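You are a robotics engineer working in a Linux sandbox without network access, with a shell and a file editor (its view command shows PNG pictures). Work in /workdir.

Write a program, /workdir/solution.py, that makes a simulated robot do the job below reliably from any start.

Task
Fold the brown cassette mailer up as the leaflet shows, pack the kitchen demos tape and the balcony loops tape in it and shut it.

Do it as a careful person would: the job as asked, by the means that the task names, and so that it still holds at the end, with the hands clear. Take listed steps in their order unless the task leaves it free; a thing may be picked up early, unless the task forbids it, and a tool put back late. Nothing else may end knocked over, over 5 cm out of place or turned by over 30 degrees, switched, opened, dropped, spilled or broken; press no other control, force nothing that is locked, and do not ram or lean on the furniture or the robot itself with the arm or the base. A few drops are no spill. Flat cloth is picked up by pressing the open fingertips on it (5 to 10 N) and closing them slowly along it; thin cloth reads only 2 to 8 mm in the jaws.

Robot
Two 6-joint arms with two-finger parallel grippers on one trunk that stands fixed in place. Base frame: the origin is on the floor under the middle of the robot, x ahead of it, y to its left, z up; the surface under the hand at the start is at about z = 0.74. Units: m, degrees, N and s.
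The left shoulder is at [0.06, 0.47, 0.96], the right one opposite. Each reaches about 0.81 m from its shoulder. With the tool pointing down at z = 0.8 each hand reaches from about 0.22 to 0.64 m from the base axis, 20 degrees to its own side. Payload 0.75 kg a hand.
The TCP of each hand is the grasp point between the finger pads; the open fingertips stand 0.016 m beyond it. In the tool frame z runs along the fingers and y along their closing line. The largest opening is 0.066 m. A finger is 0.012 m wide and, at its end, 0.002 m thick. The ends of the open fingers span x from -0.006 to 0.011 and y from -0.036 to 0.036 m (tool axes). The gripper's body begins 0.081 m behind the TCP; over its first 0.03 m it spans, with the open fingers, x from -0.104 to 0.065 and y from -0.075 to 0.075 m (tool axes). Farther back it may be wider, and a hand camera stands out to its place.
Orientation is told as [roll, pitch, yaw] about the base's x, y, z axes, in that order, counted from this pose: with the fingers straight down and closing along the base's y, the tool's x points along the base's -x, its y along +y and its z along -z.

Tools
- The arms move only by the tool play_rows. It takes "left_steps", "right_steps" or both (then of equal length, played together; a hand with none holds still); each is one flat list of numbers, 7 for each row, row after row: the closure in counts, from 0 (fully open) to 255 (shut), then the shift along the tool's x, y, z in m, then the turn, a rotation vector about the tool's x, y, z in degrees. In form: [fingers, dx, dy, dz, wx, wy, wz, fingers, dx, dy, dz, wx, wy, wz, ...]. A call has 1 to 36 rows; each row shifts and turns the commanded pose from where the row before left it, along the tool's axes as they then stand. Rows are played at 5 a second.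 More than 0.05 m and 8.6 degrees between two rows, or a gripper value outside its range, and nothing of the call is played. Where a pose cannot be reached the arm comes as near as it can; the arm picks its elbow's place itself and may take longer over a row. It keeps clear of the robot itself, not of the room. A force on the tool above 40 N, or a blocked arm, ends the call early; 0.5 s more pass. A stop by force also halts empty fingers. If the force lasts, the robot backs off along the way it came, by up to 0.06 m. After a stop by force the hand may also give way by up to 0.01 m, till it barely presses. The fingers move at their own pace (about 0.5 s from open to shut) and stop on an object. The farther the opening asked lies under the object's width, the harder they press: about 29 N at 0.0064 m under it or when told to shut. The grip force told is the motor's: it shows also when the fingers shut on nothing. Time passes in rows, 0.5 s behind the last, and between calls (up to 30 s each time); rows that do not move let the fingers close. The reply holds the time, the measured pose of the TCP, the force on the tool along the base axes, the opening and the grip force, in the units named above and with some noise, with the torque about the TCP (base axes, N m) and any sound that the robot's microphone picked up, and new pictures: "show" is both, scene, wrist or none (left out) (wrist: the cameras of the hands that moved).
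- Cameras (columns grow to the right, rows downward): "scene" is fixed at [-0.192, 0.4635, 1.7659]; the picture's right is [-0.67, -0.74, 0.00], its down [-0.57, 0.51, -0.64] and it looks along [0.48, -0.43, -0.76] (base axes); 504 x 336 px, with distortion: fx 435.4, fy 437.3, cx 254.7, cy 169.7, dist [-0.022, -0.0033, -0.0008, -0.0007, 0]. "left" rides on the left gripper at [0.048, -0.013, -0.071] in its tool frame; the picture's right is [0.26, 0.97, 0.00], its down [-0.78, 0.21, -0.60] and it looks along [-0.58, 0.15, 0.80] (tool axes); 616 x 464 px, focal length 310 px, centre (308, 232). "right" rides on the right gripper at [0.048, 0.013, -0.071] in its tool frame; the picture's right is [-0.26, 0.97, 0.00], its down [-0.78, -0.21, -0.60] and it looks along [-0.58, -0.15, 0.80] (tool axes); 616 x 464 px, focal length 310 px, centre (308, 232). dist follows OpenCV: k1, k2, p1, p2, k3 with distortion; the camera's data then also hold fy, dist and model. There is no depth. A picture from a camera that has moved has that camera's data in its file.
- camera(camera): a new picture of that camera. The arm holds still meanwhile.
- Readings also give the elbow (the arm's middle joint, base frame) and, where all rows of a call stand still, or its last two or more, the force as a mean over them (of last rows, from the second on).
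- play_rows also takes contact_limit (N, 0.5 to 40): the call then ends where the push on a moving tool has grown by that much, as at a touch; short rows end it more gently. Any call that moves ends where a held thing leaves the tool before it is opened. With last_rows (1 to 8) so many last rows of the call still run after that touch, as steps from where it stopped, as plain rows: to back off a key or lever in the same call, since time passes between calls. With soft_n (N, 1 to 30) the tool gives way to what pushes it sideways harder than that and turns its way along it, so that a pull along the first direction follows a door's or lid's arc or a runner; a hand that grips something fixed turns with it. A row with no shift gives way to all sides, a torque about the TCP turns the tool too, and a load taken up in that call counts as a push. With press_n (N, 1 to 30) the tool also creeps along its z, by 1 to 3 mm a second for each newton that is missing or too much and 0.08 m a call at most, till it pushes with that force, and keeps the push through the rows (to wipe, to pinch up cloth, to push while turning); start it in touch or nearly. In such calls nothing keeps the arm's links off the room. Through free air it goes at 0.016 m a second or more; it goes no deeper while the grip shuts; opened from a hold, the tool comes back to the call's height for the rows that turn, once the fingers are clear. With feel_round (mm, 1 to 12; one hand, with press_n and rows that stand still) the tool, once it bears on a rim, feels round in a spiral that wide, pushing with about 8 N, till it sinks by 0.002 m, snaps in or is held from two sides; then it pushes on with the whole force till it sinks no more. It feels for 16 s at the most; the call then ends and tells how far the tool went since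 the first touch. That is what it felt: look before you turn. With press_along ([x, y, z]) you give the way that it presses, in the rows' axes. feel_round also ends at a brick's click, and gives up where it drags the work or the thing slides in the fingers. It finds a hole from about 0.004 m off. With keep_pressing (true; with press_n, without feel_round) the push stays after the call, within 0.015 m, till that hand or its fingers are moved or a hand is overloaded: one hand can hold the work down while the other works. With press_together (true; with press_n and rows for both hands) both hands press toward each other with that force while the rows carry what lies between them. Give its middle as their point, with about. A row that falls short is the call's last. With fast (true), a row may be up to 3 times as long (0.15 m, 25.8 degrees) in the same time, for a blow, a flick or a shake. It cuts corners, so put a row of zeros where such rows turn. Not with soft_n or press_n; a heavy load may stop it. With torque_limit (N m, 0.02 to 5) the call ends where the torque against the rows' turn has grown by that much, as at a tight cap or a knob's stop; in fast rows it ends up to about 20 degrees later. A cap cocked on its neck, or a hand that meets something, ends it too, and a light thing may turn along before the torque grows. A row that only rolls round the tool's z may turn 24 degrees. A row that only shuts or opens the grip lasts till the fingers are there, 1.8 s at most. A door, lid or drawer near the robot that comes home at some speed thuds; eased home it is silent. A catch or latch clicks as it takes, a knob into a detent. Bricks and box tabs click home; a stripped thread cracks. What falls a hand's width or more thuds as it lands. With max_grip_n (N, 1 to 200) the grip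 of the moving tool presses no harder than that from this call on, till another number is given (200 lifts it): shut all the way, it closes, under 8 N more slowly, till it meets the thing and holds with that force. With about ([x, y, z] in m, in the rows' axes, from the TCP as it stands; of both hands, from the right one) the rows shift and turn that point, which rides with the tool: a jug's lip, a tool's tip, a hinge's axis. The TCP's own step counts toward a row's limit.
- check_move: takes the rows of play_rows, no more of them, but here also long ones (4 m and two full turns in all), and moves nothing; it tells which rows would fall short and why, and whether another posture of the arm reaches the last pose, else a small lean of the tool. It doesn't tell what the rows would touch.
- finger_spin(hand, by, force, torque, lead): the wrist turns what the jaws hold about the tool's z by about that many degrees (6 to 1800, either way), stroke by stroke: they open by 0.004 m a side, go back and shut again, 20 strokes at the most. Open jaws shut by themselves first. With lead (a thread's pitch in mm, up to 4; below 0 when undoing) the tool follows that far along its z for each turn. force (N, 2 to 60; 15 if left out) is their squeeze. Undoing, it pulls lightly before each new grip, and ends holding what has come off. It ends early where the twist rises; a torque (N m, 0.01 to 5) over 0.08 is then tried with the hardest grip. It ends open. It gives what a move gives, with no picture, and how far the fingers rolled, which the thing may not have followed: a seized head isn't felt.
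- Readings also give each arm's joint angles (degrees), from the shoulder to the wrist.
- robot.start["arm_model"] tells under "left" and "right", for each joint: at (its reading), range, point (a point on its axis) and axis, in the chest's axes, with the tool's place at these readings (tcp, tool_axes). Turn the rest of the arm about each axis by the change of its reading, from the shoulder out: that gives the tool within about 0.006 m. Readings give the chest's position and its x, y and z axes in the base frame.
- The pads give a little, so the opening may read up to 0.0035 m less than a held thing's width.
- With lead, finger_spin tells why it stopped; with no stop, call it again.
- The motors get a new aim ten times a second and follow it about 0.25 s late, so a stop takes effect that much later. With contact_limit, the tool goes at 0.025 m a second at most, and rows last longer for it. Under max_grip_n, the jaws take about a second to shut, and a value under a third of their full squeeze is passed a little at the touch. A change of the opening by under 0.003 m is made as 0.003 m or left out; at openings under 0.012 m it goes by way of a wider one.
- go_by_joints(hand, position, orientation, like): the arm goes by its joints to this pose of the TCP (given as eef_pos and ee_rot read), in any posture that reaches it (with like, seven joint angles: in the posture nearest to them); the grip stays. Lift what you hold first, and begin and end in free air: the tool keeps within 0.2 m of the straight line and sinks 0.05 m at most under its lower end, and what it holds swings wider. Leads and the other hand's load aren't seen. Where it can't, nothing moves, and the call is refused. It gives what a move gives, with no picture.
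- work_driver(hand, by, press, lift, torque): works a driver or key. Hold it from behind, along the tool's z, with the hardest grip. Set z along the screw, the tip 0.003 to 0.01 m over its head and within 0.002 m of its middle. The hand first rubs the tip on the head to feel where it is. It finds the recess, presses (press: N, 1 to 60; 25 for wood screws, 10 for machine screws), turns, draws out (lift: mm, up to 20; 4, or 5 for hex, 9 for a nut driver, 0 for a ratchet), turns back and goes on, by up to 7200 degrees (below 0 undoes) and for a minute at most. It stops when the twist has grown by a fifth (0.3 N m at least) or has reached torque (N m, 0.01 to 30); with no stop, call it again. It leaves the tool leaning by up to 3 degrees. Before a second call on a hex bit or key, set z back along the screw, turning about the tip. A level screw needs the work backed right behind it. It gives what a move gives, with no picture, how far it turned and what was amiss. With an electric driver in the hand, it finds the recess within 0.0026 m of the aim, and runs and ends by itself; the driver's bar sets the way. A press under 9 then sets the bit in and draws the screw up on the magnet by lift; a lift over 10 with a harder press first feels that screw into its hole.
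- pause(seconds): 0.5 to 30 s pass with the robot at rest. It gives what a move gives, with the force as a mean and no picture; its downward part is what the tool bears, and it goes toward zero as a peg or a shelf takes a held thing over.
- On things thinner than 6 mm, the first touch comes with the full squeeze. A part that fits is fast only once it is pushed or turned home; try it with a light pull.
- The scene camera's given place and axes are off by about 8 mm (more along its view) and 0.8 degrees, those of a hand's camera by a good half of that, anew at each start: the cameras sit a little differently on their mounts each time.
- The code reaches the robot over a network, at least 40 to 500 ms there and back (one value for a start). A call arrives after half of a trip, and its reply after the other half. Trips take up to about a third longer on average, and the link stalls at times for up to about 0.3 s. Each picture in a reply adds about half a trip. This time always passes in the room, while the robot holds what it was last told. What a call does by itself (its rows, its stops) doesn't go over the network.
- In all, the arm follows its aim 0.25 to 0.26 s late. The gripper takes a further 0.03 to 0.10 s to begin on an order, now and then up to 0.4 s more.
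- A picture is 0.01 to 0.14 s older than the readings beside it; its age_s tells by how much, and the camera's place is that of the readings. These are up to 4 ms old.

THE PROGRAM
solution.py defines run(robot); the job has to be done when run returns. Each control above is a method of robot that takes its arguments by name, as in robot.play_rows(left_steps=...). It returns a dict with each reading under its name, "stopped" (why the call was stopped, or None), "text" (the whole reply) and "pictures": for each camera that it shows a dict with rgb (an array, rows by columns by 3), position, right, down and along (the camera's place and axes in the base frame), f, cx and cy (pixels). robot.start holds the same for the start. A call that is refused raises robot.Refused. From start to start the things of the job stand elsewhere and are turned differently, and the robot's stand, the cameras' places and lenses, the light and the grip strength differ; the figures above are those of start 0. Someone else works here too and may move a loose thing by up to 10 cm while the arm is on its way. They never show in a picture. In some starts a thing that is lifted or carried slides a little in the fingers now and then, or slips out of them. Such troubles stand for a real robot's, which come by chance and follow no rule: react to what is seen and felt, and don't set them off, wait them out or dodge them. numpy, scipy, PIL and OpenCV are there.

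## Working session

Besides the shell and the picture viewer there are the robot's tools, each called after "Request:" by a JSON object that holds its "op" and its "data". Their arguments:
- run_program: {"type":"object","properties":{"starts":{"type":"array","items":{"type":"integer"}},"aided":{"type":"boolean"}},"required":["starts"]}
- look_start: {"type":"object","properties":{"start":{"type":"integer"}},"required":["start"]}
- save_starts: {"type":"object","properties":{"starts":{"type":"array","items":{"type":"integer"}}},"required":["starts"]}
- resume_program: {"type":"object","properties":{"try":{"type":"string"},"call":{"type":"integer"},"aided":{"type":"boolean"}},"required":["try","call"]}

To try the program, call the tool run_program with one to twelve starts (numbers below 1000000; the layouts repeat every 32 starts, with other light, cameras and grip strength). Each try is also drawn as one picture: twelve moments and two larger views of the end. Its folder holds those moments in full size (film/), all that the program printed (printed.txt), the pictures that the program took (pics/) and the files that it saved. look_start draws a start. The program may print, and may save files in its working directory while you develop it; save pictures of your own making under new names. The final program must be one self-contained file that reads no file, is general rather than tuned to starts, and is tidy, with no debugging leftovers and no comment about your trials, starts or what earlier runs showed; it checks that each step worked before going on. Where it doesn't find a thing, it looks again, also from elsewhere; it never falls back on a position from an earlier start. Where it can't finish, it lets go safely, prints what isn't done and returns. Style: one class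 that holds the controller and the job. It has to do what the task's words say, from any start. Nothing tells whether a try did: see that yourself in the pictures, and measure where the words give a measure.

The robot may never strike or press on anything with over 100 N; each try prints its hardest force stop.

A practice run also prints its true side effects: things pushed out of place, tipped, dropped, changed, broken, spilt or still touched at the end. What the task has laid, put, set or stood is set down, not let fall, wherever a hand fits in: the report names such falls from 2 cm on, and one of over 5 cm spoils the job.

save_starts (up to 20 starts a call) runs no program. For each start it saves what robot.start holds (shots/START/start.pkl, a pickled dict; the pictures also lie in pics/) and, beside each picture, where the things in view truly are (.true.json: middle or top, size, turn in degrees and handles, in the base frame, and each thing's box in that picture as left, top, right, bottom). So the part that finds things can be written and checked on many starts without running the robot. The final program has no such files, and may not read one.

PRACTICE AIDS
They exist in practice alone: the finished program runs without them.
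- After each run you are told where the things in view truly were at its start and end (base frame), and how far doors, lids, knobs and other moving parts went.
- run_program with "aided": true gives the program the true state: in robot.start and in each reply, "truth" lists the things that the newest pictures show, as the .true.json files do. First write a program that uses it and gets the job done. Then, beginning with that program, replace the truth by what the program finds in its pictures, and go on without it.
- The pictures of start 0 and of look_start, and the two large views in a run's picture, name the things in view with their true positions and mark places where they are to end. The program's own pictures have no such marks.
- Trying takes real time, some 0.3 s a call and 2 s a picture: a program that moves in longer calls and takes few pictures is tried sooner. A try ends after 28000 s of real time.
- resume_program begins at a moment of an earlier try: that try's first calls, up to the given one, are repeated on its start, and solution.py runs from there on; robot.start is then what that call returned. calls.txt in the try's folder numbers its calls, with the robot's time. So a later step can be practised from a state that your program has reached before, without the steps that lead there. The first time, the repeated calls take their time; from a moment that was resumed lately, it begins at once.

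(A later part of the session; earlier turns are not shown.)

```bash
cd /workdir; python3 -c "
import json,glob,pickle
for i in range(32):
    d={}
    for c in ['scene','left','right']:
        for t in json.load(open(f'shots/{i}/pics/000_{c}.true.json'))['things']: d[t['name']]=t
    s=pickle.load(open(f'shots/{i}/start.pkl','rb'))
    m=d['brown cassette mailer'];k=d.get('kitchen demos tape');b=d.get('balcony loops tape')
    print(i,m['centre'],m['yaw']+90,m['size'],'|',k and k['centre'],k and k['yaw'],b and b['centre'],'|',s['left_eef_pos'],s['right_eef_pos'],s['pictures']['scene']['position'].round(2), s['arm_model']['left']['point'][1],s['chest position'])
names=set()
for f in glob.glob('shots/*/pics/*.true.json'):
    for t in json.load(open(f))['things']: names.add(t['name'])
print(sorted(names))
"
python3 -c "
from PIL import Image
W=Image.new('RGB',(504*4,336*4))
for i in range(16):
    W.paste(Image.open(f'shots/{i+16}/pics/000_scene.png'),(504*(i%4),336*(i//4)))
W.save('m.png')
"
```

```text
0 [0.331, 0.041, 0.741] -12.0 [0.166, 0.105, 0.003] | [0.412, -0.227, 0.784] -56.0 [0.457, -0.294, 0.784] | [0.3392, 0.1007, 1.003] [0.3294, -0.2582, 1.0672] [-0.19  0.46  1.77] [0.06, 0.47, 0.0] [0.0001, -0.0, 0.9601]
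1 [0.353, 0.096, 0.741] 10.0 [0.166, 0.105, 0.003] | [0.461, -0.164, 0.784] -96.0 [0.453, -0.243, 0.784] | [0.3234, 0.1449, 1.0446] [0.2703, -0.105, 1.0728] [0.27 0.77 1.83] [0.06, 0.47, 0.0] [-0.0001, 0.0002, 0.9601]
2 [0.336, 0.035, 0.741] -4.0 [0.166, 0.105, 0.003] | [0.395, -0.265, 0.784] -97.0 [0.386, -0.344, 0.784] | [0.2901, 0.0083, 1.0547] [0.3498, -0.229, 1.0456] [0.22 0.59 1.41] [0.06, 0.47, 0.0] [-0.0, -0.0001, 0.9599]
3 [0.355, 0.017, 0.742] 16.0 [0.166, 0.105, 0.003] | [0.382, -0.219, 0.785] -74.0 [0.405, -0.296, 0.784] | [0.3445, 0.0812, 0.9799] [0.4212, -0.3075, 1.017] [ 0.27 -1.01  2.2 ] [0.06, 0.47, 0.0] [-0.0002, -0.0001, 0.9598]
4 [0.324, 0.133, 0.741] -4.0 [0.166, 0.105, 0.003] | [0.417, -0.165, 0.784] -94.0 [0.412, -0.245, 0.784] | [0.3697, 0.1954, 0.9888] [0.3302, -0.1272, 0.994] [ 0.02 -0.31  1.59] [0.06, 0.47, 0.0] [0.0001, -0.0001, 0.96]
5 [0.268, 0.118, 0.742] 28.0 [0.166, 0.105, 0.003] | [0.394, -0.117, 0.785] -97.0 [0.384, -0.197, 0.784] | [0.3755, 0.1836, 0.9976] [0.338, -0.1046, 0.9912] [ 0.11 -0.62  1.85] [0.06, 0.47, 0.0] [0.0001, 0.0001, 0.96]
6 [0.353, 0.012, 0.741] -10.0 [0.166, 0.105, 0.003] | [0.482, -0.215, 0.784] -97.0 [0.473, -0.295, 0.784] | [0.3498, 0.058, 1.0016] [0.4123, -0.3212, 1.0678] [ 0.19 -0.98  1.62] [0.06, 0.47, 0.0] [0.0001, -0.0001, 0.9598]
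7 [0.391, 0.049, 0.741] 22.0 [0.166, 0.105, 0.003] | [0.401, -0.226, 0.784] -93.0 [0.397, -0.306, 0.784] | [0.3418, 0.0919, 0.9816] [0.3444, -0.2377, 1.0301] [0.12 0.78 1.74] [0.06, 0.47, 0.0] [0.0002, 0.0001, 0.96]
8 [0.314, 0.055, 0.741] -1.0 [0.166, 0.105, 0.003] | [0.448, -0.232, 0.784] -106.0 [0.426, -0.309, 0.784] | [0.287, 0.0411, 1.0413] [0.4466, -0.2755, 0.9708] [ 0.17 -0.57  1.51] [0.06, 0.47, 0.0] [0.0, -0.0001, 0.96]
9 [0.395, 0.118, 0.741] 11.0 [0.166, 0.105, 0.003] | [0.442, -0.173, 0.784] -82.0 [0.453, -0.252, 0.784] | [0.3227, 0.1469, 1.0656] [0.381, -0.1716, 0.9823] [0.28 0.6  1.47] [0.06, 0.47, 0.0] [0.0001, -0.0, 0.9601]
10 [0.319, 0.04, 0.741] 27.0 [0.166, 0.105, 0.003] | [0.377, -0.227, 0.784] -94.0 [0.372, -0.307, 0.784] | [0.3517, 0.0407, 1.0218] [0.3537, -0.2836, 1.025] [0.22 0.62 1.42] [0.06, 0.47, 0.0] [0.0, 0.0001, 0.9599]
11 [0.369, 0.19, 0.741] 34.0 [0.166, 0.105, 0.003] | [0.341, -0.12, 0.784] -80.0 [0.355, -0.198, 0.784] | [0.3736, 0.1873, 0.9797] [0.3389, -0.1026, 0.9723] [0.17 1.07 1.53] [0.06, 0.47, 0.0] [0.0001, 0.0001, 0.9601]
12 [0.298, 0.127, 0.741] 19.0 [0.166, 0.105, 0.003] | [0.387, -0.116, 0.784] -94.0 [0.381, -0.196, 0.784] | [0.3171, 0.1587, 1.0629] [0.3254, -0.1398, 1.047] [0.04 0.66 1.43] [0.06, 0.47, 0.0] [0.0003, 0.0001, 0.96]
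13 [0.303, 0.15, 0.741] -4.0 [0.166, 0.105, 0.003] | [0.406, -0.125, 0.784] -75.0 [0.426, -0.202, 0.784] | [0.3284, 0.1302, 0.9851] [0.3357, -0.1127, 0.9988] [0.11 0.7  1.33] [0.06, 0.47, 0.0] [-0.0002, -0.0, 0.9602]
14 [0.309, 0.098, 0.742] -24.0 [0.166, 0.105, 0.003] | [0.387, -0.113, 0.785] -97.0 [0.377, -0.193, 0.784] | [0.3119, 0.1687, 1.0445] [0.3895, -0.1502, 0.9464] [0.19 0.78 1.34] [0.06, 0.47, 0.0] [-0.0, -0.0001, 0.96]
15 [0.301, 0.057, 0.741] 1.0 [0.166, 0.105, 0.003] | [0.389, -0.227, 0.784] -93.0 [0.384, -0.307, 0.784] | [0.3423, 0.0891, 0.9792] [0.4454, -0.3444, 1.0448] [-0.04 -0.42  1.59] [0.06, 0.47, 0.0] [-0.0001, -0.0001, 0.96]
16 [0.265, 0.158, 0.742] -24.0 [0.166, 0.105, 0.003] | [0.382, -0.051, 0.785] -81.0 [0.395, -0.13, 0.784] | [0.3125, 0.1675, 1.0466] [0.3503, -0.047, 1.0004] [0.07 0.77 1.4 ] [0.06, 0.47, 0.0] [0.0, 0.0001, 0.9604]
17 [0.285, 0.139, 0.741] 20.0 [0.166, 0.105, 0.003] | [0.367, -0.111, 0.784] -73.0 [0.391, -0.188, 0.784] | [0.3287, 0.1339, 1.0578] [0.3336, -0.1198, 1.0217] [ 0.28 -1.01  1.49] [0.06, 0.47, 0.0] [0.0002, 0.0, 0.96]
18 [0.341, 0.133, 0.741] 3.0 [0.166, 0.105, 0.003] | [0.363, -0.178, 0.784] -75.0 [0.384, -0.255, 0.784] | [0.3342, 0.1187, 1.0302] [0.3163, -0.159, 1.0574] [0.28 0.74 1.32] [0.06, 0.47, 0.0] [0.0002, 0.0001, 0.9599]
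19 [0.328, 0.07, 0.741] -23.0 [0.166, 0.105, 0.003] | [0.434, -0.173, 0.784] -87.0 [0.438, -0.253, 0.784] | [0.3461, 0.0732, 0.9703] [0.419, -0.2457, 0.9978] [0.27 0.73 1.37] [0.06, 0.47, 0.0] [0.0, -0.0, 0.96]
20 [0.36, -0.019, 0.741] -3.0 [0.166, 0.105, 0.003] | [0.441, -0.266, 0.784] -83.0 [0.45, -0.345, 0.784] | [0.2875, 0.0405, 1.0376] [0.3608, -0.3057, 0.9983] [0.4  0.58 1.49] [0.06, 0.47, 0.0] [-0.0, 0.0, 0.9601]
21 [0.314, 0.203, 0.741] 20.0 [0.166, 0.105, 0.003] | [0.35, -0.066, 0.784] -93.0 [0.345, -0.146, 0.784] | [0.3486, 0.2322, 1.0551] [0.3479, -0.065, 0.9766] [0.29 0.86 1.35] [0.06, 0.47, 0.0] [0.0001, 0.0, 0.9599]
22 [0.375, 0.14, 0.741] 6.0 [0.166, 0.105, 0.003] | [0.489, -0.126, 0.784] -89.0 [0.49, -0.206, 0.784] | [0.325, 0.141, 1.0455] [0.3362, -0.7055, 1.0068] [0.32 0.62 1.53] [0.06, 0.47, 0.0] [-0.0002, 0.0, 0.96]
23 [0.376, 0.086, 0.742] -29.0 [0.166, 0.105, 0.003] | [0.315, -0.143, 0.785] -67.0 [0.347, -0.216, 0.784] | [0.3326, 0.1221, 1.0082] [0.4352, -0.2388, 0.9716] [ 0.31 -0.95  1.62] [0.06, 0.47, 0.0] [0.0002, -0.0, 0.9599]
24 [0.323, 0.172, 0.741] -11.0 [0.166, 0.105, 0.003] | [0.374, -0.11, 0.784] -74.0 [0.397, -0.187, 0.784] | [0.3658, 0.2029, 1.0165] [0.3328, -0.121, 1.0009] [0.05 0.77 1.81] [0.06, 0.47, 0.0] [-0.0001, 0.0, 0.96]
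25 [0.301, 0.194, 0.741] -16.0 [0.166, 0.105, 0.003] | [0.441, -0.092, 0.784] -95.0 [0.434, -0.172, 0.784] | [0.3666, 0.2013, 1.0357] [0.2806, -0.0721, 1.0414] [0.09 0.64 1.47] [0.06, 0.47, 0.0] [0.0001, -0.0002, 0.9599]
26 [0.286, 0.084, 0.741] -29.0 [0.166, 0.105, 0.003] | [0.37, -0.179, 0.784] -75.0 [0.391, -0.257, 0.784] | [0.3444, 0.0829, 1.0068] [0.3178, -0.1568, 1.0593] [0.25 0.57 1.56] [0.06, 0.47, 0.0] [0.0, -0.0001, 0.96]
27 [0.317, 0.061, 0.741] -11.0 [0.166, 0.105, 0.003] | [0.396, -0.138, 0.784] -110.0 [0.368, -0.213, 0.784] | [0.2829, 0.0657, 1.0445] [0.3568, -0.2177, 1.0417] [-0.09 -0.29  1.57] [0.06, 0.47, 0.0] [0.0001, -0.0, 0.9599]
28 [0.335, 0.14, 0.741] 10.0 [0.166, 0.105, 0.003] | [0.397, -0.182, 0.784] -106.0 [0.374, -0.259, 0.784] | [0.3749, 0.1856, 1.0071] [0.2675, -0.1114, 1.0692] [ 0.27 -0.95  1.63] [0.06, 0.47, 0.0] [-0.0001, 0.0001, 0.9599]
29 [0.353, 0.184, 0.741] -32.0 [0.166, 0.105, 0.003] | [0.359, -0.129, 0.784] -97.0 [0.349, -0.208, 0.784] | [0.3754, 0.1846, 1.0015] [0.2821, -0.068, 1.0504] [0.31 0.79 1.34] [0.06, 0.47, 0.0] [-0.0001, 0.0, 0.9602]
30 [0.362, 0.094, 0.741] -22.0 [0.166, 0.105, 0.003] | [0.4, -0.224, 0.784] -77.0 [0.419, -0.302, 0.784] | [0.3466, 0.0753, 1.0392] [0.3571, -0.2185, 1.0617] [ 0.13 -0.7   1.32] [0.06, 0.47, 0.0] [-0.0001, 0.0, 0.96]
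31 [0.279, 0.142, 0.741] -10.0 [0.166, 0.105, 0.003] | [0.359, -0.167, 0.784] -92.0 [0.356, -0.247, 0.784] | [0.3108, 0.1709, 1.0775] [0.3337, -0.1185, 1.005] [0.1  0.12 1.72] [0.06, 0.47, 0.0] [-0.0001, 0.0, 0.9601]
['balcony loops tape', 'blue synth plug', 'brown cassette mailer', 'brown cassette mailer back wall', 'brown cassette mailer front wall', 'brown cassette mailer inside', 'brown cassette mailer left back ear', 'brown cassette mailer left front ear', 'brown cassette mailer left inner wall', 'brown cassette mailer left lid wing', 'brown cassette mailer left outer wall', 'brown cassette mailer left wall top', 'brown cassette mailer lid', 'brown cassette mailer right back ear', 'brown cassette mailer right front ear', 'brown cassette mailer right inner wall', 'brown cassette mailer right lid wing', 'brown cassette mailer right outer wall', 'brown cassette mailer right wall top', 'brown cassette mailer tuck flap', 'green synth plug', 'kitchen demos tape', 'tape stand', 'white synth plug']
```

View /workdir/m.png

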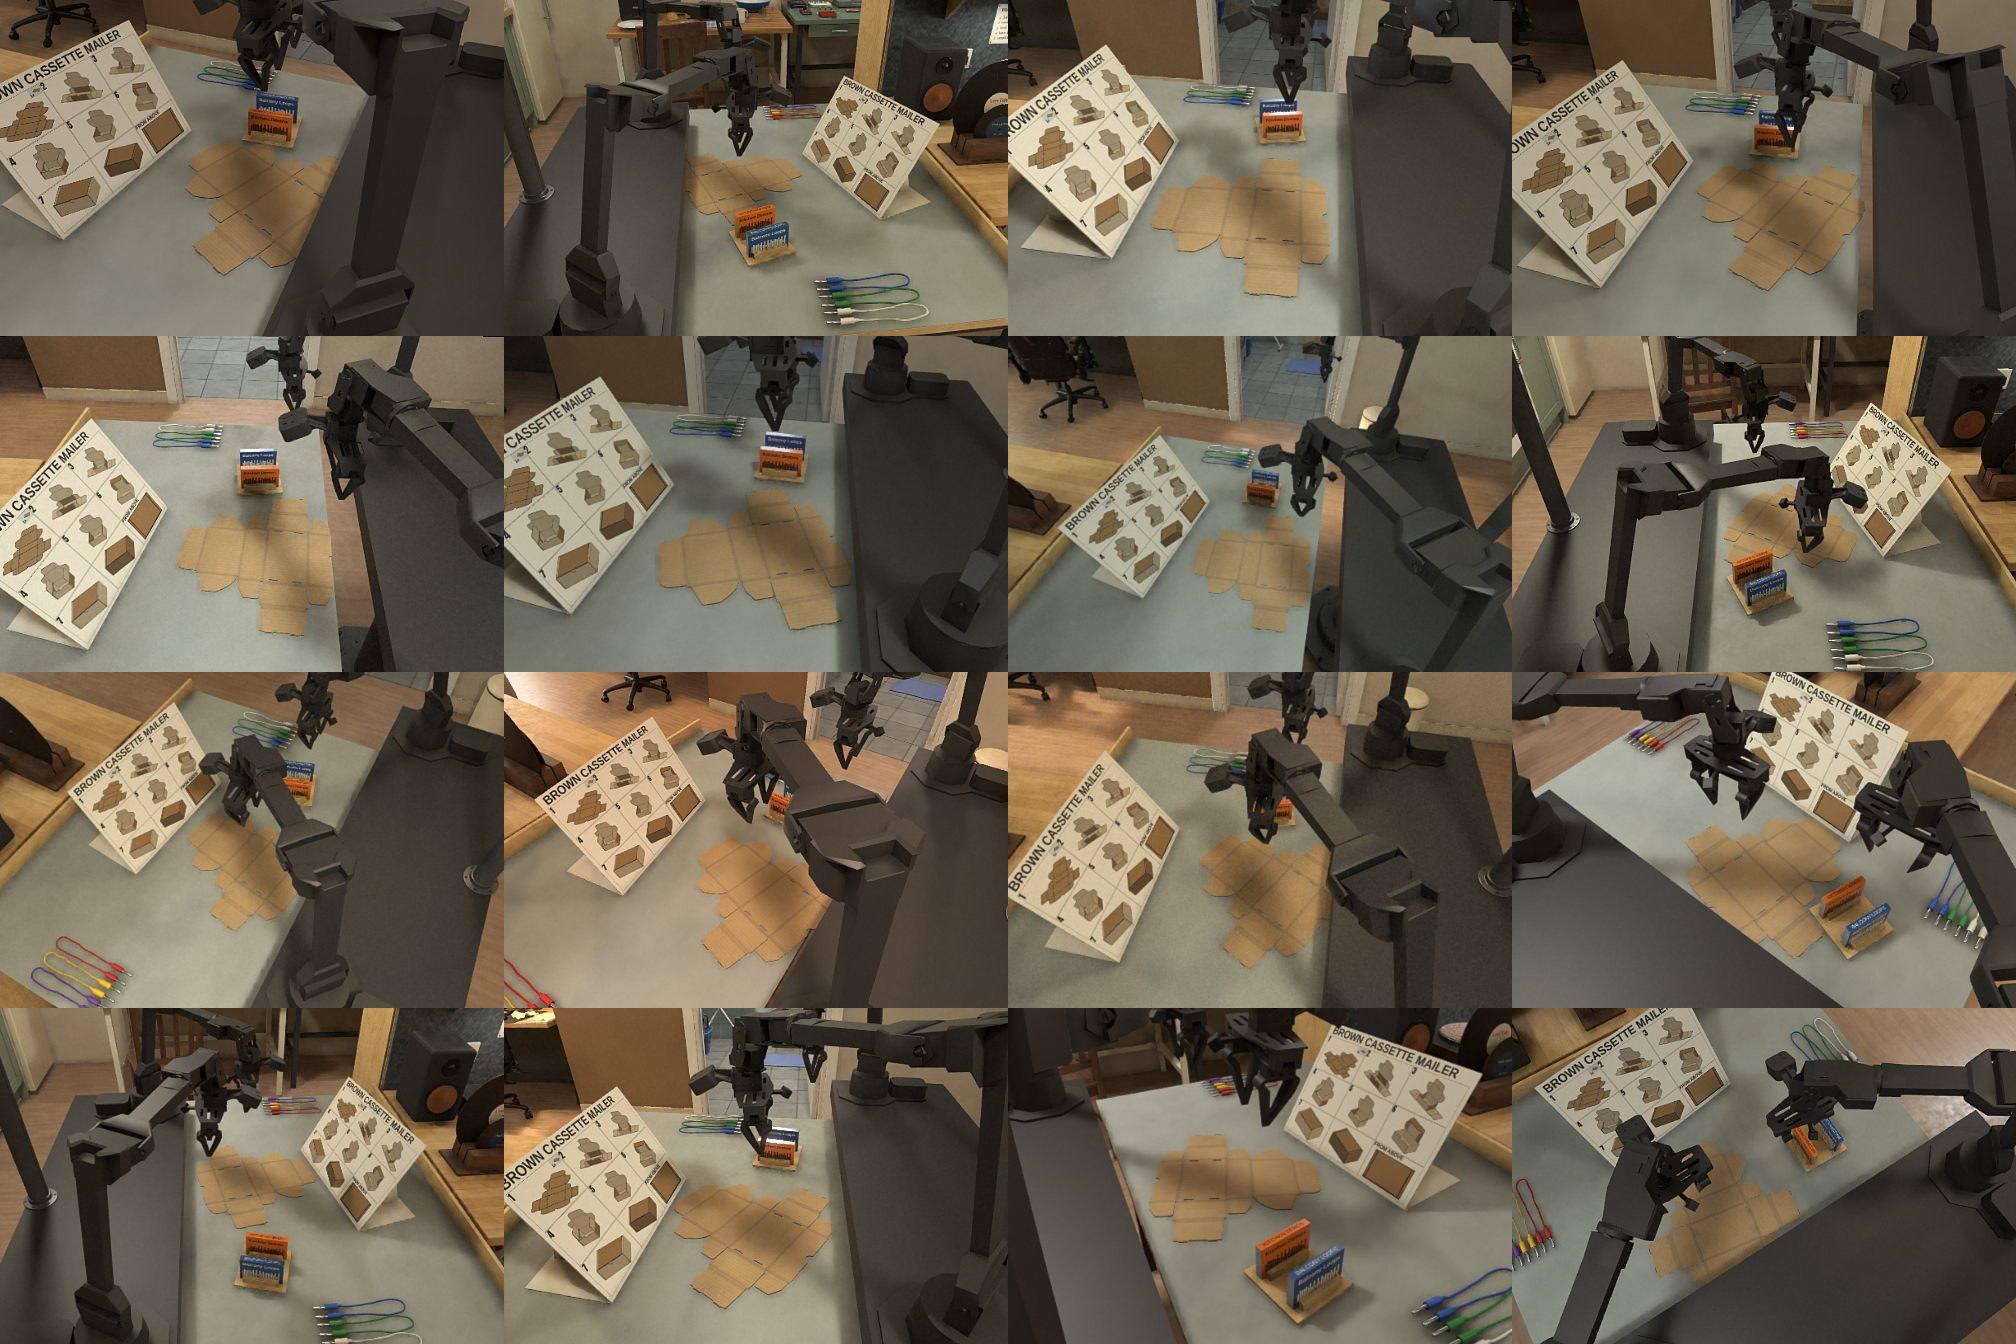

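```bash
cd /workdir; cat > geo.py <<'E'
import json,glob,pickle,numpy as np
acc={}
for i in range(32):
    d={}
    for c in ['scene','left','right']:
        for t in json.load(open(f'shots/{i}/pics/000_{c}.true.json'))['things']: d[t['name']]=t
    m=d['brown cassette mailer']
    # refine yaw from the pivots
    a=np.radians(m['yaw']+90)
    R=np.array([[np.cos(a),-np.sin(a),0],[np.sin(a),np.cos(a),0],[0,0,1]])
    c=np.array(m['centre'])
    for n,t in d.items():
        if 'moves' in t:
            acc.setdefault(n,[]).append(np.r_[R.T@(t['centre']-c),R.T@(t['pivot']-c),R.T@t['axis'],R.T@(np.array(t.get('handles',[c])[0])-c),t['now'],t['shut_open']])
np.set_printoptions(precision=1,suppress=True,linewidth=200)
for n,v in sorted(acc.items()):
    v=np.array(v);m=v.mean(0)
    print(n[22:].ljust(18),len(v),'c',m[:3]*1000,'piv',m[3:6]*1000,'ax',m[6:9],'h',m[9:12]*1000,'now',v[:,12].min(),v[:,12].max(),m[13:], v.std(0)[3:5]*1000)
E
python3 geo.py
```

```text
back wall          30 c [81.7  0.2  0. ] piv [52.5  0.2  0. ] ax [ 0. -1.  0.] h [0. 0. 0.] now -0.1 -0.0 [90.  0.] [0.4 0.5]
front wall         30 c [-81.1  -0.    0. ] piv [-52.4   0.    0. ] ax [-0.  1.  0.] h [0. 0. 0.] now 0.0 0.0 [90.  0.] [0.4 0.5]
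left back ear      27 c [ 80.1 103.1   0. ] piv [82.1 80.1  0. ] ax [1. 0. 0.] h [ 76.1 120.6   0. ] now 0.0 0.0 [90.  0.] [0.6 0.5]
left front ear     24 c [-80. 103.   0.] piv [-82.2  80.    0. ] ax [1. 0. 0.] h [-76.1 120.6   0. ] now -0.0 -0.0 [90.  0.] [0.5 0.6]
left inner wall    15 c [ -0.1 176.7   0. ] piv [ -0.1 148.2   0. ] ax [1. 0. 0.] h [ -0.1 197.3   0. ] now 0.0 0.0 [90.  0.] [0.8 0.3]
left lid wing      11 c [162.   93.3   0. ] piv [159.9  72.    0. ] ax [1. 0. 0.] h [172.5 113.1   0. ] now 0.0 0.0 [90.  0.] [0.2 1.1]
left outer wall    31 c [ -0.1 112.5   0. ] piv [-0.  83.4  0. ] ax [1. 0. 0.] h [0. 0. 0.] now -0.0 -0.0 [90.  0.] [0.4 0.4]
left wall top      26 c [ -0. 145.   0.] piv [ -0.  141.3   0. ] ax [1. 0. 0.] h [0. 0. 0.] now 0.0 0.0 [90.  0.] [0.9 0.4]
lid                20 c [161.5   0.2   0. ] piv [110.5   0.2   0. ] ax [ 0. -1.  0.] h [0. 0. 0.] now -0.1 -0.0 [90.  0.] [0.3 0.7]
right back ear     29 c [  80.2 -102.8    0. ] piv [ 82.4 -79.8   0. ] ax [-1. -0.  0.] h [  76.4 -120.4    0. ] now 0.0 0.0 [90.  0.] [0.6 0.5]
right front ear    22 c [ -79.9 -102.9    0. ] piv [-82.2 -79.9   0. ] ax [-1. -0.  0.] h [ -76.1 -120.3    0. ] now -0.0 -0.0 [90.  0.] [0.5 0.6]
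right inner wall   20 c [   0.1 -176.5    0. ] piv [   0.1 -148.     0. ] ax [-1. -0.  0.] h [   0.1 -197.2    0. ] now -0.1 0.0 [90.  0.] [0.9 0.4]
right lid wing     13 c [162.1 -93.2  -0.1] piv [159.9 -72.   -0.1] ax [-1. -0.  0.] h [ 172.6 -112.9   -0.2] now -0.1 0.0 [90.  0.] [0.4 1. ]
right outer wall   29 c [   0.1 -112.4    0. ] piv [  0.  -83.2   0. ] ax [-1. -0.  0.] h [0. 0. 0.] now -0.0 0.1 [90.  0.] [0.6 0.3]
right wall top     23 c [   0.2 -144.8    0. ] piv [   0.2 -141.1    0. ] ax [-1. -0.  0.] h [0. 0. 0.] now -0.1 0.0 [90.  0.] [0.8 0.4]
tuck flap          3 c [237.8   0.2   0. ] piv [212.  -0.   0.] ax [ 0. -1.  0.] h [255.4   0.1  -0.3] now 0.0 0.0 [90.  0.] [0.2 0.7]
```

```bash
cd /workdir; mkdir -p dev; cat > dev/base0.py <<'E'
import numpy as np, cv2, pickle, json
from scipy.spatial.transform import Rotation as Rot
R0=np.diag([-1.,1,-1])
def rpy(r,p,y): return Rot.from_euler('xyz',[r,p,y],degrees=True).as_matrix()@R0
class C:
    def __init__(s,robot):
        s.r=robot; s.o=robot.start
        s.cmd={h:s.meas(h) for h in('left','right')}
        s.g={'left':0,'right':0}
    def meas(s,h): return np.array(s.o[h+'_eef_pos']),rpy(*s.o[h+'_ee_rot'])
    def rows(s,h,p,R,g,n):
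        p0,Ra=s.cmd[h]; out=[]
        rv=Rot.from_matrix(Ra.T@R).as_rotvec()
        for i in range(n):
            Ri=Ra@Rot.from_rotvec(rv*i/n).as_matrix()
            out+=[g,*(Ri.T@(p-p0)/n),*np.degrees(rv/n)]
        return [float(x) for x in out]
    def go(s,show='none',v=0.03,w=7,hold=0,kw={},**t):
        n=1
        for h,(p,R,g) in t.items():
            n=max(n,int(np.ceil(np.linalg.norm(np.array(p)-s.cmd[h][0])/v)),int(np.ceil(np.degrees(Rot.from_matrix(s.cmd[h][1].T@R).magnitude())/w)))
        a={h+'_steps':s.rows(h,np.array(p),R,g,n)+[g,0,0,0,0,0,0]*hold for h,(p,R,g) in t.items()}
        s.o=s.r.play_rows(show=show,**a,**kw)
        for h,(p,R,g) in t.items():
            s.cmd[h]=(np.array(p,float),R); s.g[h]=g
            m=s.meas(h)
            print(h,'cmd',np.round(p,4),'err',np.round((m[0]-p)*1000,1),np.round(Rot.from_matrix(m[1]@R.T).as_rotvec(degrees=True),1),'F',s.o[h+'_wrist_force'],'J',s.o[h+'_joint angles'],s.o['stopped'])
        return s.o
E
cat dev/base0.py > solution.py; cat >> solution.py <<'E'
def run(robot):
    c=C(robot)
    c.go(right=([0.33,-0.3,1.05],rpy(0,0,0),0))
    o=c.go(left=([0.33,0.06,1.1],rpy(0,20,0),255),show='both'); print(o['text']); print(o.keys())
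    c.go(left=([0.30,0.06,1.05],rpy(0,35,0),255),show='wrist')
    c.go(left=([0.45,0.08,1.0],rpy(0,-30,0),255),show='wrist')
    c.go(left=([0.55,0.16,1.0],rpy(0,-30,0),255),show='wrist')
    c.go(left=([0.55,0.02,1.0],rpy(0,-30,0),255),show='wrist')
    c.go(left=([0.55,0.16,0.92],rpy(0,-30,0),255),show='wrist')
    c.go(left=([0.55,0.02,0.92],rpy(0,-30,0),255),show='wrist')
    c.go(left=([0.40,0.04,0.95],rpy(0,10,0),255),show='both')
    c.go(left=([0.36,0.1,0.85],rpy(0,10,0),255),show='both')
    print(c.o['text'])
E
```

```text
(no output)
```

Request:
{"op": "run_program", "data": {"starts": [2], "aided": true}}

```text
start 2: the program ran to its end; ended at 19 s after 10 calls; force stops 0; side effects: none; picture: runs/004_start2/film.png
truly, at the start (base frame, m): brown cassette mailer middle [0.336, 0.035, 0.741], turned -94.0 degrees; kitchen demos tape middle [0.395, -0.265, 0.784], turned -97.0 degrees; brown cassette mailer inside top [0.34, 0.035, 0.743], turned -94.0 degrees; balcony loops tape middle [0.386, -0.344, 0.784], turned -97.0 degrees; tape stand middle [0.39, -0.304, 0.753], turned -97.0 degrees; brown cassette mailer front wall middle [0.255, 0.041, 0.741], turned to 0.0 degrees (shut 90.0, open 0.0); brown cassette mailer right inner wall middle [0.324, -0.141, 0.741], turned to 0.0 degrees (shut 90.0, open 0.0); brown cassette mailer right front ear middle [0.249, -0.062, 0.741], turned to -0.0 degrees (shut 90.0, open 0.0); brown cassette mailer right wall top middle [0.326, -0.109, 0.741], turned to 0.0 degrees (shut 90.0, open 0.0); brown cassette mailer right outer wall middle [0.328, -0.077, 0.741], turned to -0.0 degrees (shut 90.0, open 0.0); brown cassette mailer back wall middle [0.417, 0.03, 0.741], turned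 to -0.0 degrees (shut 90.0, open 0.0); brown cassette mailer left front ear middle [0.263, 0.144, 0.741], turned to -0.0 degrees (shut 90.0, open 0.0); brown cassette mailer right back ear middle [0.409, -0.073, 0.741], turned to 0.0 degrees (shut 90.0, open 0.0); brown cassette mailer left outer wall middle [0.344, 0.148, 0.741], turned to -0.0 degrees (shut 90.0, open 0.0); brown cassette mailer left wall top middle [0.346, 0.18, 0.741], turned to 0.0 degrees (shut 90.0, open 0.0); brown cassette mailer left back ear middle [0.423, 0.133, 0.741], turned to 0.0 degrees (shut 90.0, open 0.0)
truly, at the end (base frame, m): brown cassette mailer middle [0.336, 0.035, 0.741], turned -94.0 degrees; kitchen demos tape middle [0.395, -0.265, 0.784], turned -97.0 degrees; brown cassette mailer inside top [0.34, 0.035, 0.743], turned -94.0 degrees; balcony loops tape middle [0.386, -0.344, 0.784], turned -97.0 degrees; brown cassette mailer left back ear middle [0.423, 0.133, 0.741], turned to 0.0 degrees (shut 90.0, open 0.0); brown cassette mailer left outer wall middle [0.344, 0.148, 0.741], turned to -0.0 degrees (shut 90.0, open 0.0); brown cassette mailer left wall top middle [0.346, 0.18, 0.741], turned to 0.0 degrees (shut 90.0, open 0.0); brown cassette mailer back wall middle [0.417, 0.03, 0.741], turned to -0.0 degrees (shut 90.0, open 0.0); brown cassette mailer left inner wall middle [0.348, 0.212, 0.741], turned to 0.0 degrees (shut 90.0, open 0.0); brown cassette mailer left front ear middle [0.263, 0.144, 0.741], turned to -0.0 degrees (shut 90.0, open 0.0); brown cassette mailer left lid wing middle [0.504, 0.117, 0.741], turned to 0.0 degrees (shut 90.0, open 0.0); brown cassette mailer front wall middle [0.255, 0.041, 0.741], turned to 0.0 degrees (shut 90.0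, open 0.0); brown cassette mailer lid middle [0.497, 0.024, 0.741], turned to -0.0 degrees (shut 90.0, open 0.0); brown cassette mailer right back ear middle [0.409, -0.073, 0.741], turned to 0.0 degrees (shut 90.0, open 0.0); brown cassette mailer right outer wall middle [0.328, -0.077, 0.741], turned to -0.0 degrees (shut 90.0, open 0.0); brown cassette mailer right lid wing middle [0.491, -0.069, 0.741], turned to 0.0 degrees (shut 90.0, open 0.0)
truly, parts that move: brown cassette mailer front wall turns from 90 (shut) to 0 (open) degrees: 0 at the start, 0 to 0 on the way, 0 at the end; brown cassette mailer right inner wall turns from 90 (shut) to 0 (open) degrees: 0 at the start, 0 to 0 on the way, 0 at the end; brown cassette mailer right front ear turns from 90 (shut) to 0 (open) degrees: -0 at the start, -0 to -0 on the way, -0 at the end; brown cassette mailer right wall top turns from 90 (shut) to 0 (open) degrees: 0 at the start, 0 to 0 on the way, 0 at the end; brown cassette mailer right outer wall turns from 90 (shut) to 0 (open) degrees: -0 at the start, -0 to -0 on the way, -0 at the end; brown cassette mailer back wall turns from 90 (shut) to 0 (open) degrees: -0 at the start, -0 to -0 on the way, -0 at the end; brown cassette mailer left front ear turns from 90 (shut) to 0 (open) degrees: -0 at the start, -0 to -0 on the way, -0 at the end; brown cassette mailer right back ear turns from 90 (shut) to 0 (open) degrees: 0 at the start, 0 to 0 on the way, 0 at the end
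, -0.4581, 1.2651]
left joints allow a turn about the tool's z of: [230.0, -110.0]
chest position: [-0.0, -0.0001, 0.9599]
chest axes: [[1.0, 0.0, 0.0], [0.0, 1.0, 0.0], [0.0, 0.0, 1.0]]
dict_keys(['stopped', 'text', 'clock', 'left_eef_pos', 'left_ee_rot', 'left_wrist_force', 'left_moment', 'left_width', 'left_grasp_force', 'left_joint angles', 'left_elbow', 'left hand out of reach, approached as far as the arm can', 'right_eef_pos', 'right_ee_rot', 'right_wrist_force', 'right_moment', 'right_width', 'right_grasp_force', 'right_joint angles', 'right_elbow', "left joints allow a turn about the tool's z of", 'chest position', 'chest axes', 'truth', 'pictures'])
left cmd [0.3  0.06 1.05] err [-12.5 -27.6 -41.3] [  1.4 -10.6  -0.4] F [7.5, -10.2, 2.7] J [55.0, 41.7, 0.0, 39.4, 20.7, 113.3, 60.8] None
left cmd [0.45 0.08 1.  ] err [ -6.4 -26.6 -14.1] [ 1.3 -9.7  0.2] F [4.5, -8.3, 0.4] J [58.6, 28.9, 0.0, 71.4, -38.4, 63.3, 71.2] None
left cmd [0.55 0.16 1.  ] err [-11.1 -26.3   0.8] [ 1.3 -9.4 -0. ] F [-1.5, 0.3, -1.7] J [44.0, 27.8, 0.0, 70.3, -32.9, 56.8, 55.8] None
left cmd [0.55 0.02 1.  ] err [-9.4  2.9 20.5] [ -0.3 -10.8   0.2] F [-3.3, 4.5, -0.5] J [51.9, 56.1, 0.0, 15.7, -31.2, 81.5, 49.3] None
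left cmd [0.55 0.16 0.92] err [4.4 0.4 4.4] [ 0.7 -9.2  0. ] F [6.0, -5.7, -0.1] J [40.3, 30.4, 0.0, 80.9, -37.1, 43.6, 61.8] None
left cmd [0.55 0.02 0.92] err [ 4.7  4.4 22.9] [ -0.2 -10.7   0.1] F [-6.9, 8.7, -1.9] J [50.7, 52.9, 0.0, 36.9, -33.5, 65.7, 58.2] None
left cmd [0.4  0.04 0.95] err [  6.4   2.  -24.4] [  1.2 -10.6  -0.2] F [6.5, -8.4, 0.6] J [51.4, 44.4, 0.0, 47.0, -1.2, 89.2, 51.3] None
left cmd [0.36 0.1  0.85] err [ 19.7   2.9 -26.2] [ 1.  -9.8 -0.2] F [5.2, -6.6, -0.9] J [49.2, 36.4, 0.0, 81.9, -0.5, 62.6, 49.2] None
clock: 18.7
left_eef_pos: [0.3797, 0.1029, 0.8238]
left_ee_rot: [1.0, 0.2, -0.1]
left_wrist_force: [5.2, -6.6, -0.9]
left_moment: [0.11, 0.03, -0.01]
left_width: 0.0
left_grasp_force: 23.5
left_joint angles: [49.2, 36.4, 0.0, 81.9, -0.5, 62.6, 49.2]
left_elbow: [0.2081, 0.2989, 1.1661]
right_eef_pos: [0.3302, -0.2995, 1.0475]
right_ee_rot: [-0.1, 0.5, 0.1]
right_wrist_force: [2.4, 0.9, 0.2]
right_moment: [-0.07, 0.05, -0.02]
right_width: 0.066
right_grasp_force: 0.0
right_joint angles: [32.1, -7.2, 0.0, 100.6, 0.2, 87.1, 32.0]
right_elbow: [0.0778, -0.4579, 1.2651]
left joints allow a turn about the tool's z of: [220.0, -120.0]
chest position: [-0.0, -0.0001, 0.9599]
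chest axes: [[1.0, 0.0, 0.0], [0.0, 1.0, 0.0], [0.0, 0.0, 1.0]]
```

```bash
cd /workdir; ls runs/004_start2 runs/004_start2/*/; head -30 runs/004_start2/printed.txt; cat runs/004_start2/calls.txt | cut -c1-300
```

```text
runs/004_start2:
calls.txt
film
film.png
pics
printed.txt
solution.py

runs/004_start2/film/:
00_0s.png
01_3s.png
02_3s.png
03_9s.png
04_9s.png
05_15s.png
06_15s.png
07_17s.png
08_17s.png
09_19s.png
10_19s.png
11_19s.png

runs/004_start2/pics/:
000_left.json
000_left.png
000_right.json
000_right.png
000_scene.json
000_scene.png
002_left.json
002_left.png
002_scene.json
002_scene.png
003_left.json
003_left.png
004_left.json
004_left.png
005_left.json
005_left.png
007_left.json
007_left.png
008_left.json
008_left.png
009_left.json
009_left.png
011_left.json
011_left.png
011_scene.json
011_scene.png
012_left.json
012_left.png
012_scene.json
012_scene.png
right cmd [ 0.33 -0.3   1.05] err [ 1.5  2.5 -2.4] [-0.2  0.5  0.2] F [3.6, 1.3, 2.0] J [32.4, -6.7, 0.0, 100.1, 0.1, 87.2, 32.1] None
left cmd [0.33 0.06 1.1 ] err [-24.1 -26.3 -21. ] [ -0.2 -11.5  -0.1] F [-3.3, 4.8, -2.7] J [57.7, 44.0, 0.0, 17.6, 8.7, 122.5, 62.0] None
clock: 2.9
left_eef_pos: [0.3059, 0.0337, 1.079]
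left_ee_rot: [-0.2, 8.5, -0.1]
left_wrist_force: [-3.3, 4.8, -2.7]
left_moment: [-0.11, -0.14, 0.05]
left_width: 0.0
left_grasp_force: 23.5
left_joint angles: [57.7, 44.0, 0.0, 17.6, 8.7, 122.5, 62.0]
left_elbow: [0.194, 0.2581, 1.134]
left hand out of reach, approached as far as the arm can: row 2 (row 2: joint 5 at its end (1 is at the shoulder); short by 0.018 m and 4.0 degrees)
right_eef_pos: [0.3311, -0.2986, 1.0472]
right_ee_rot: [-0.2, 0.5, 0.2]
right_wrist_force: [4.7, 2.1, 1.7]
right_moment: [-0.09, 0.02, -0.02]
right_width: 0.066
right_grasp_force: 0.1
right_joint angles: [32.2, -6.9, 0.0, 100.3, 0.1, 87.2, 32.0]
right_elbow: [0.0801, -0.4581, 1.2651]
left joints allow a turn about the tool's z of: [230.0, -110.0]
chest position: [-0.0, -0.0001, 0.9599]
chest axes: [[1.0, 0.0, 0.0], [0.0, 1.0, 0.0], [0.0, 0.0, 1.0]]
dict_keys(['stopped', 'text', 'clock', 'left_eef_pos', 'left_ee_rot', 'left_wrist_force', 'left_moment', 'left_width', 'left_grasp_force', 'left_joint angles', 'left_elbow', 'left hand out of reach, approached as far as the arm can', 'right_eef_pos', 'right_ee_rot', 'right_wrist_force', 'right_moment', 'right_width', 'right_grasp_force', 'right_joint angles', 'right_elbow', "left joints allow a turn about the tool's z of", 'chest position', 'chest axes', 'truth', 'pictures'])
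left cmd [0.3  0.06 1.05] err [-12.5 -27.6 -41.3] [  1.4 -10.6  -0.4] F [7.5, -10.2, 2.7] J [55.0, 41.7, 0.0, 39.4, 20.7, 113.3, 60.8] None
left cmd [0.45 0.08 1.  ] err [ -6.4 -26.6 -14.1] [ 1.3 -9.7  0.2] F [4.5, -8.3, 0.4] J [58.6, 28.9, 0.0, 71.4, -38.4, 63.3, 71.2] None
left cmd [0.55 0.16 1.  ] err [-11.1 -26.3   0.8] [ 1.3 -9.4 -0. ] F [-1.5, 0.3, -1.7] J [44.0, 27.8, 0.0, 70.3, -32.9, 56.8, 55.8] None
left cmd [0.55 0.02 1.  ] err [-9.4  2.9 20.5] [ -0.3 -10.8   0.2] F [-3.3, 4.5, -0.5] J [51.9, 56.1, 0.0, 15.7, -31.2, 81.5, 49.3] None
left cmd [0.55 0.16 0.92] err [4.4 0.4 4.4] [ 0.7 -9.2  0. ] F [6.0, -5.7, -0.1] J [40.3, 30.4, 0.0, 80.9, -37.1, 43.6, 61.8] None
left cmd [0.55 0.02 0.92] err [ 4.7  4.4 22.9] [ -0.2 -10.7   0.1] F [-6.9, 8.7, -1.9] J [50.7, 52.9, 0.0, 36.9, -33.5, 65.7, 58.2] None
1 1.2 s play_rows
2 2.9 s play_rows
3 4.4 s play_rows
4 7.2 s play_rows
5 9.0 s play_rows
6 10.8 s play_rows
7 12.9 s play_rows
8 14.8 s play_rows
9 16.8 s play_rows
10 18.7 s play_rows
```

```bash
cd /workdir; cat > mont.py <<'E'
import sys
from PIL import Image, ImageDraw
# mont.py cols scale files...
cols=int(sys.argv[1]); sc=float(sys.argv[2]); fs=sys.argv[3:]
ims=[Image.open(f).convert('RGB') for f in fs]
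ims=[i.resize((int(i.width*sc),int(i.height*sc)),Image.LANCZOS) for i in ims]
w=max(i.width for i in ims);h=max(i.height for i in ims)
W=Image.new('RGB',(w*cols,h*((len(ims)+cols-1)//cols)))
d=ImageDraw.Draw(W)
for k,i in enumerate(ims):
    W.paste(i,(w*(k%cols),h*(k//cols))); d.text((w*(k%cols)+3,h*(k//cols)+3),fs[k].split('/')[-1],fill=(255,255,0))
W.save('/workdir/m.png')
E
python3 mont.py 3 1 runs/004_start2/pics/0{02,03,04,05,07,08,09,11,12}_left.png
```

```text
(no output)
```

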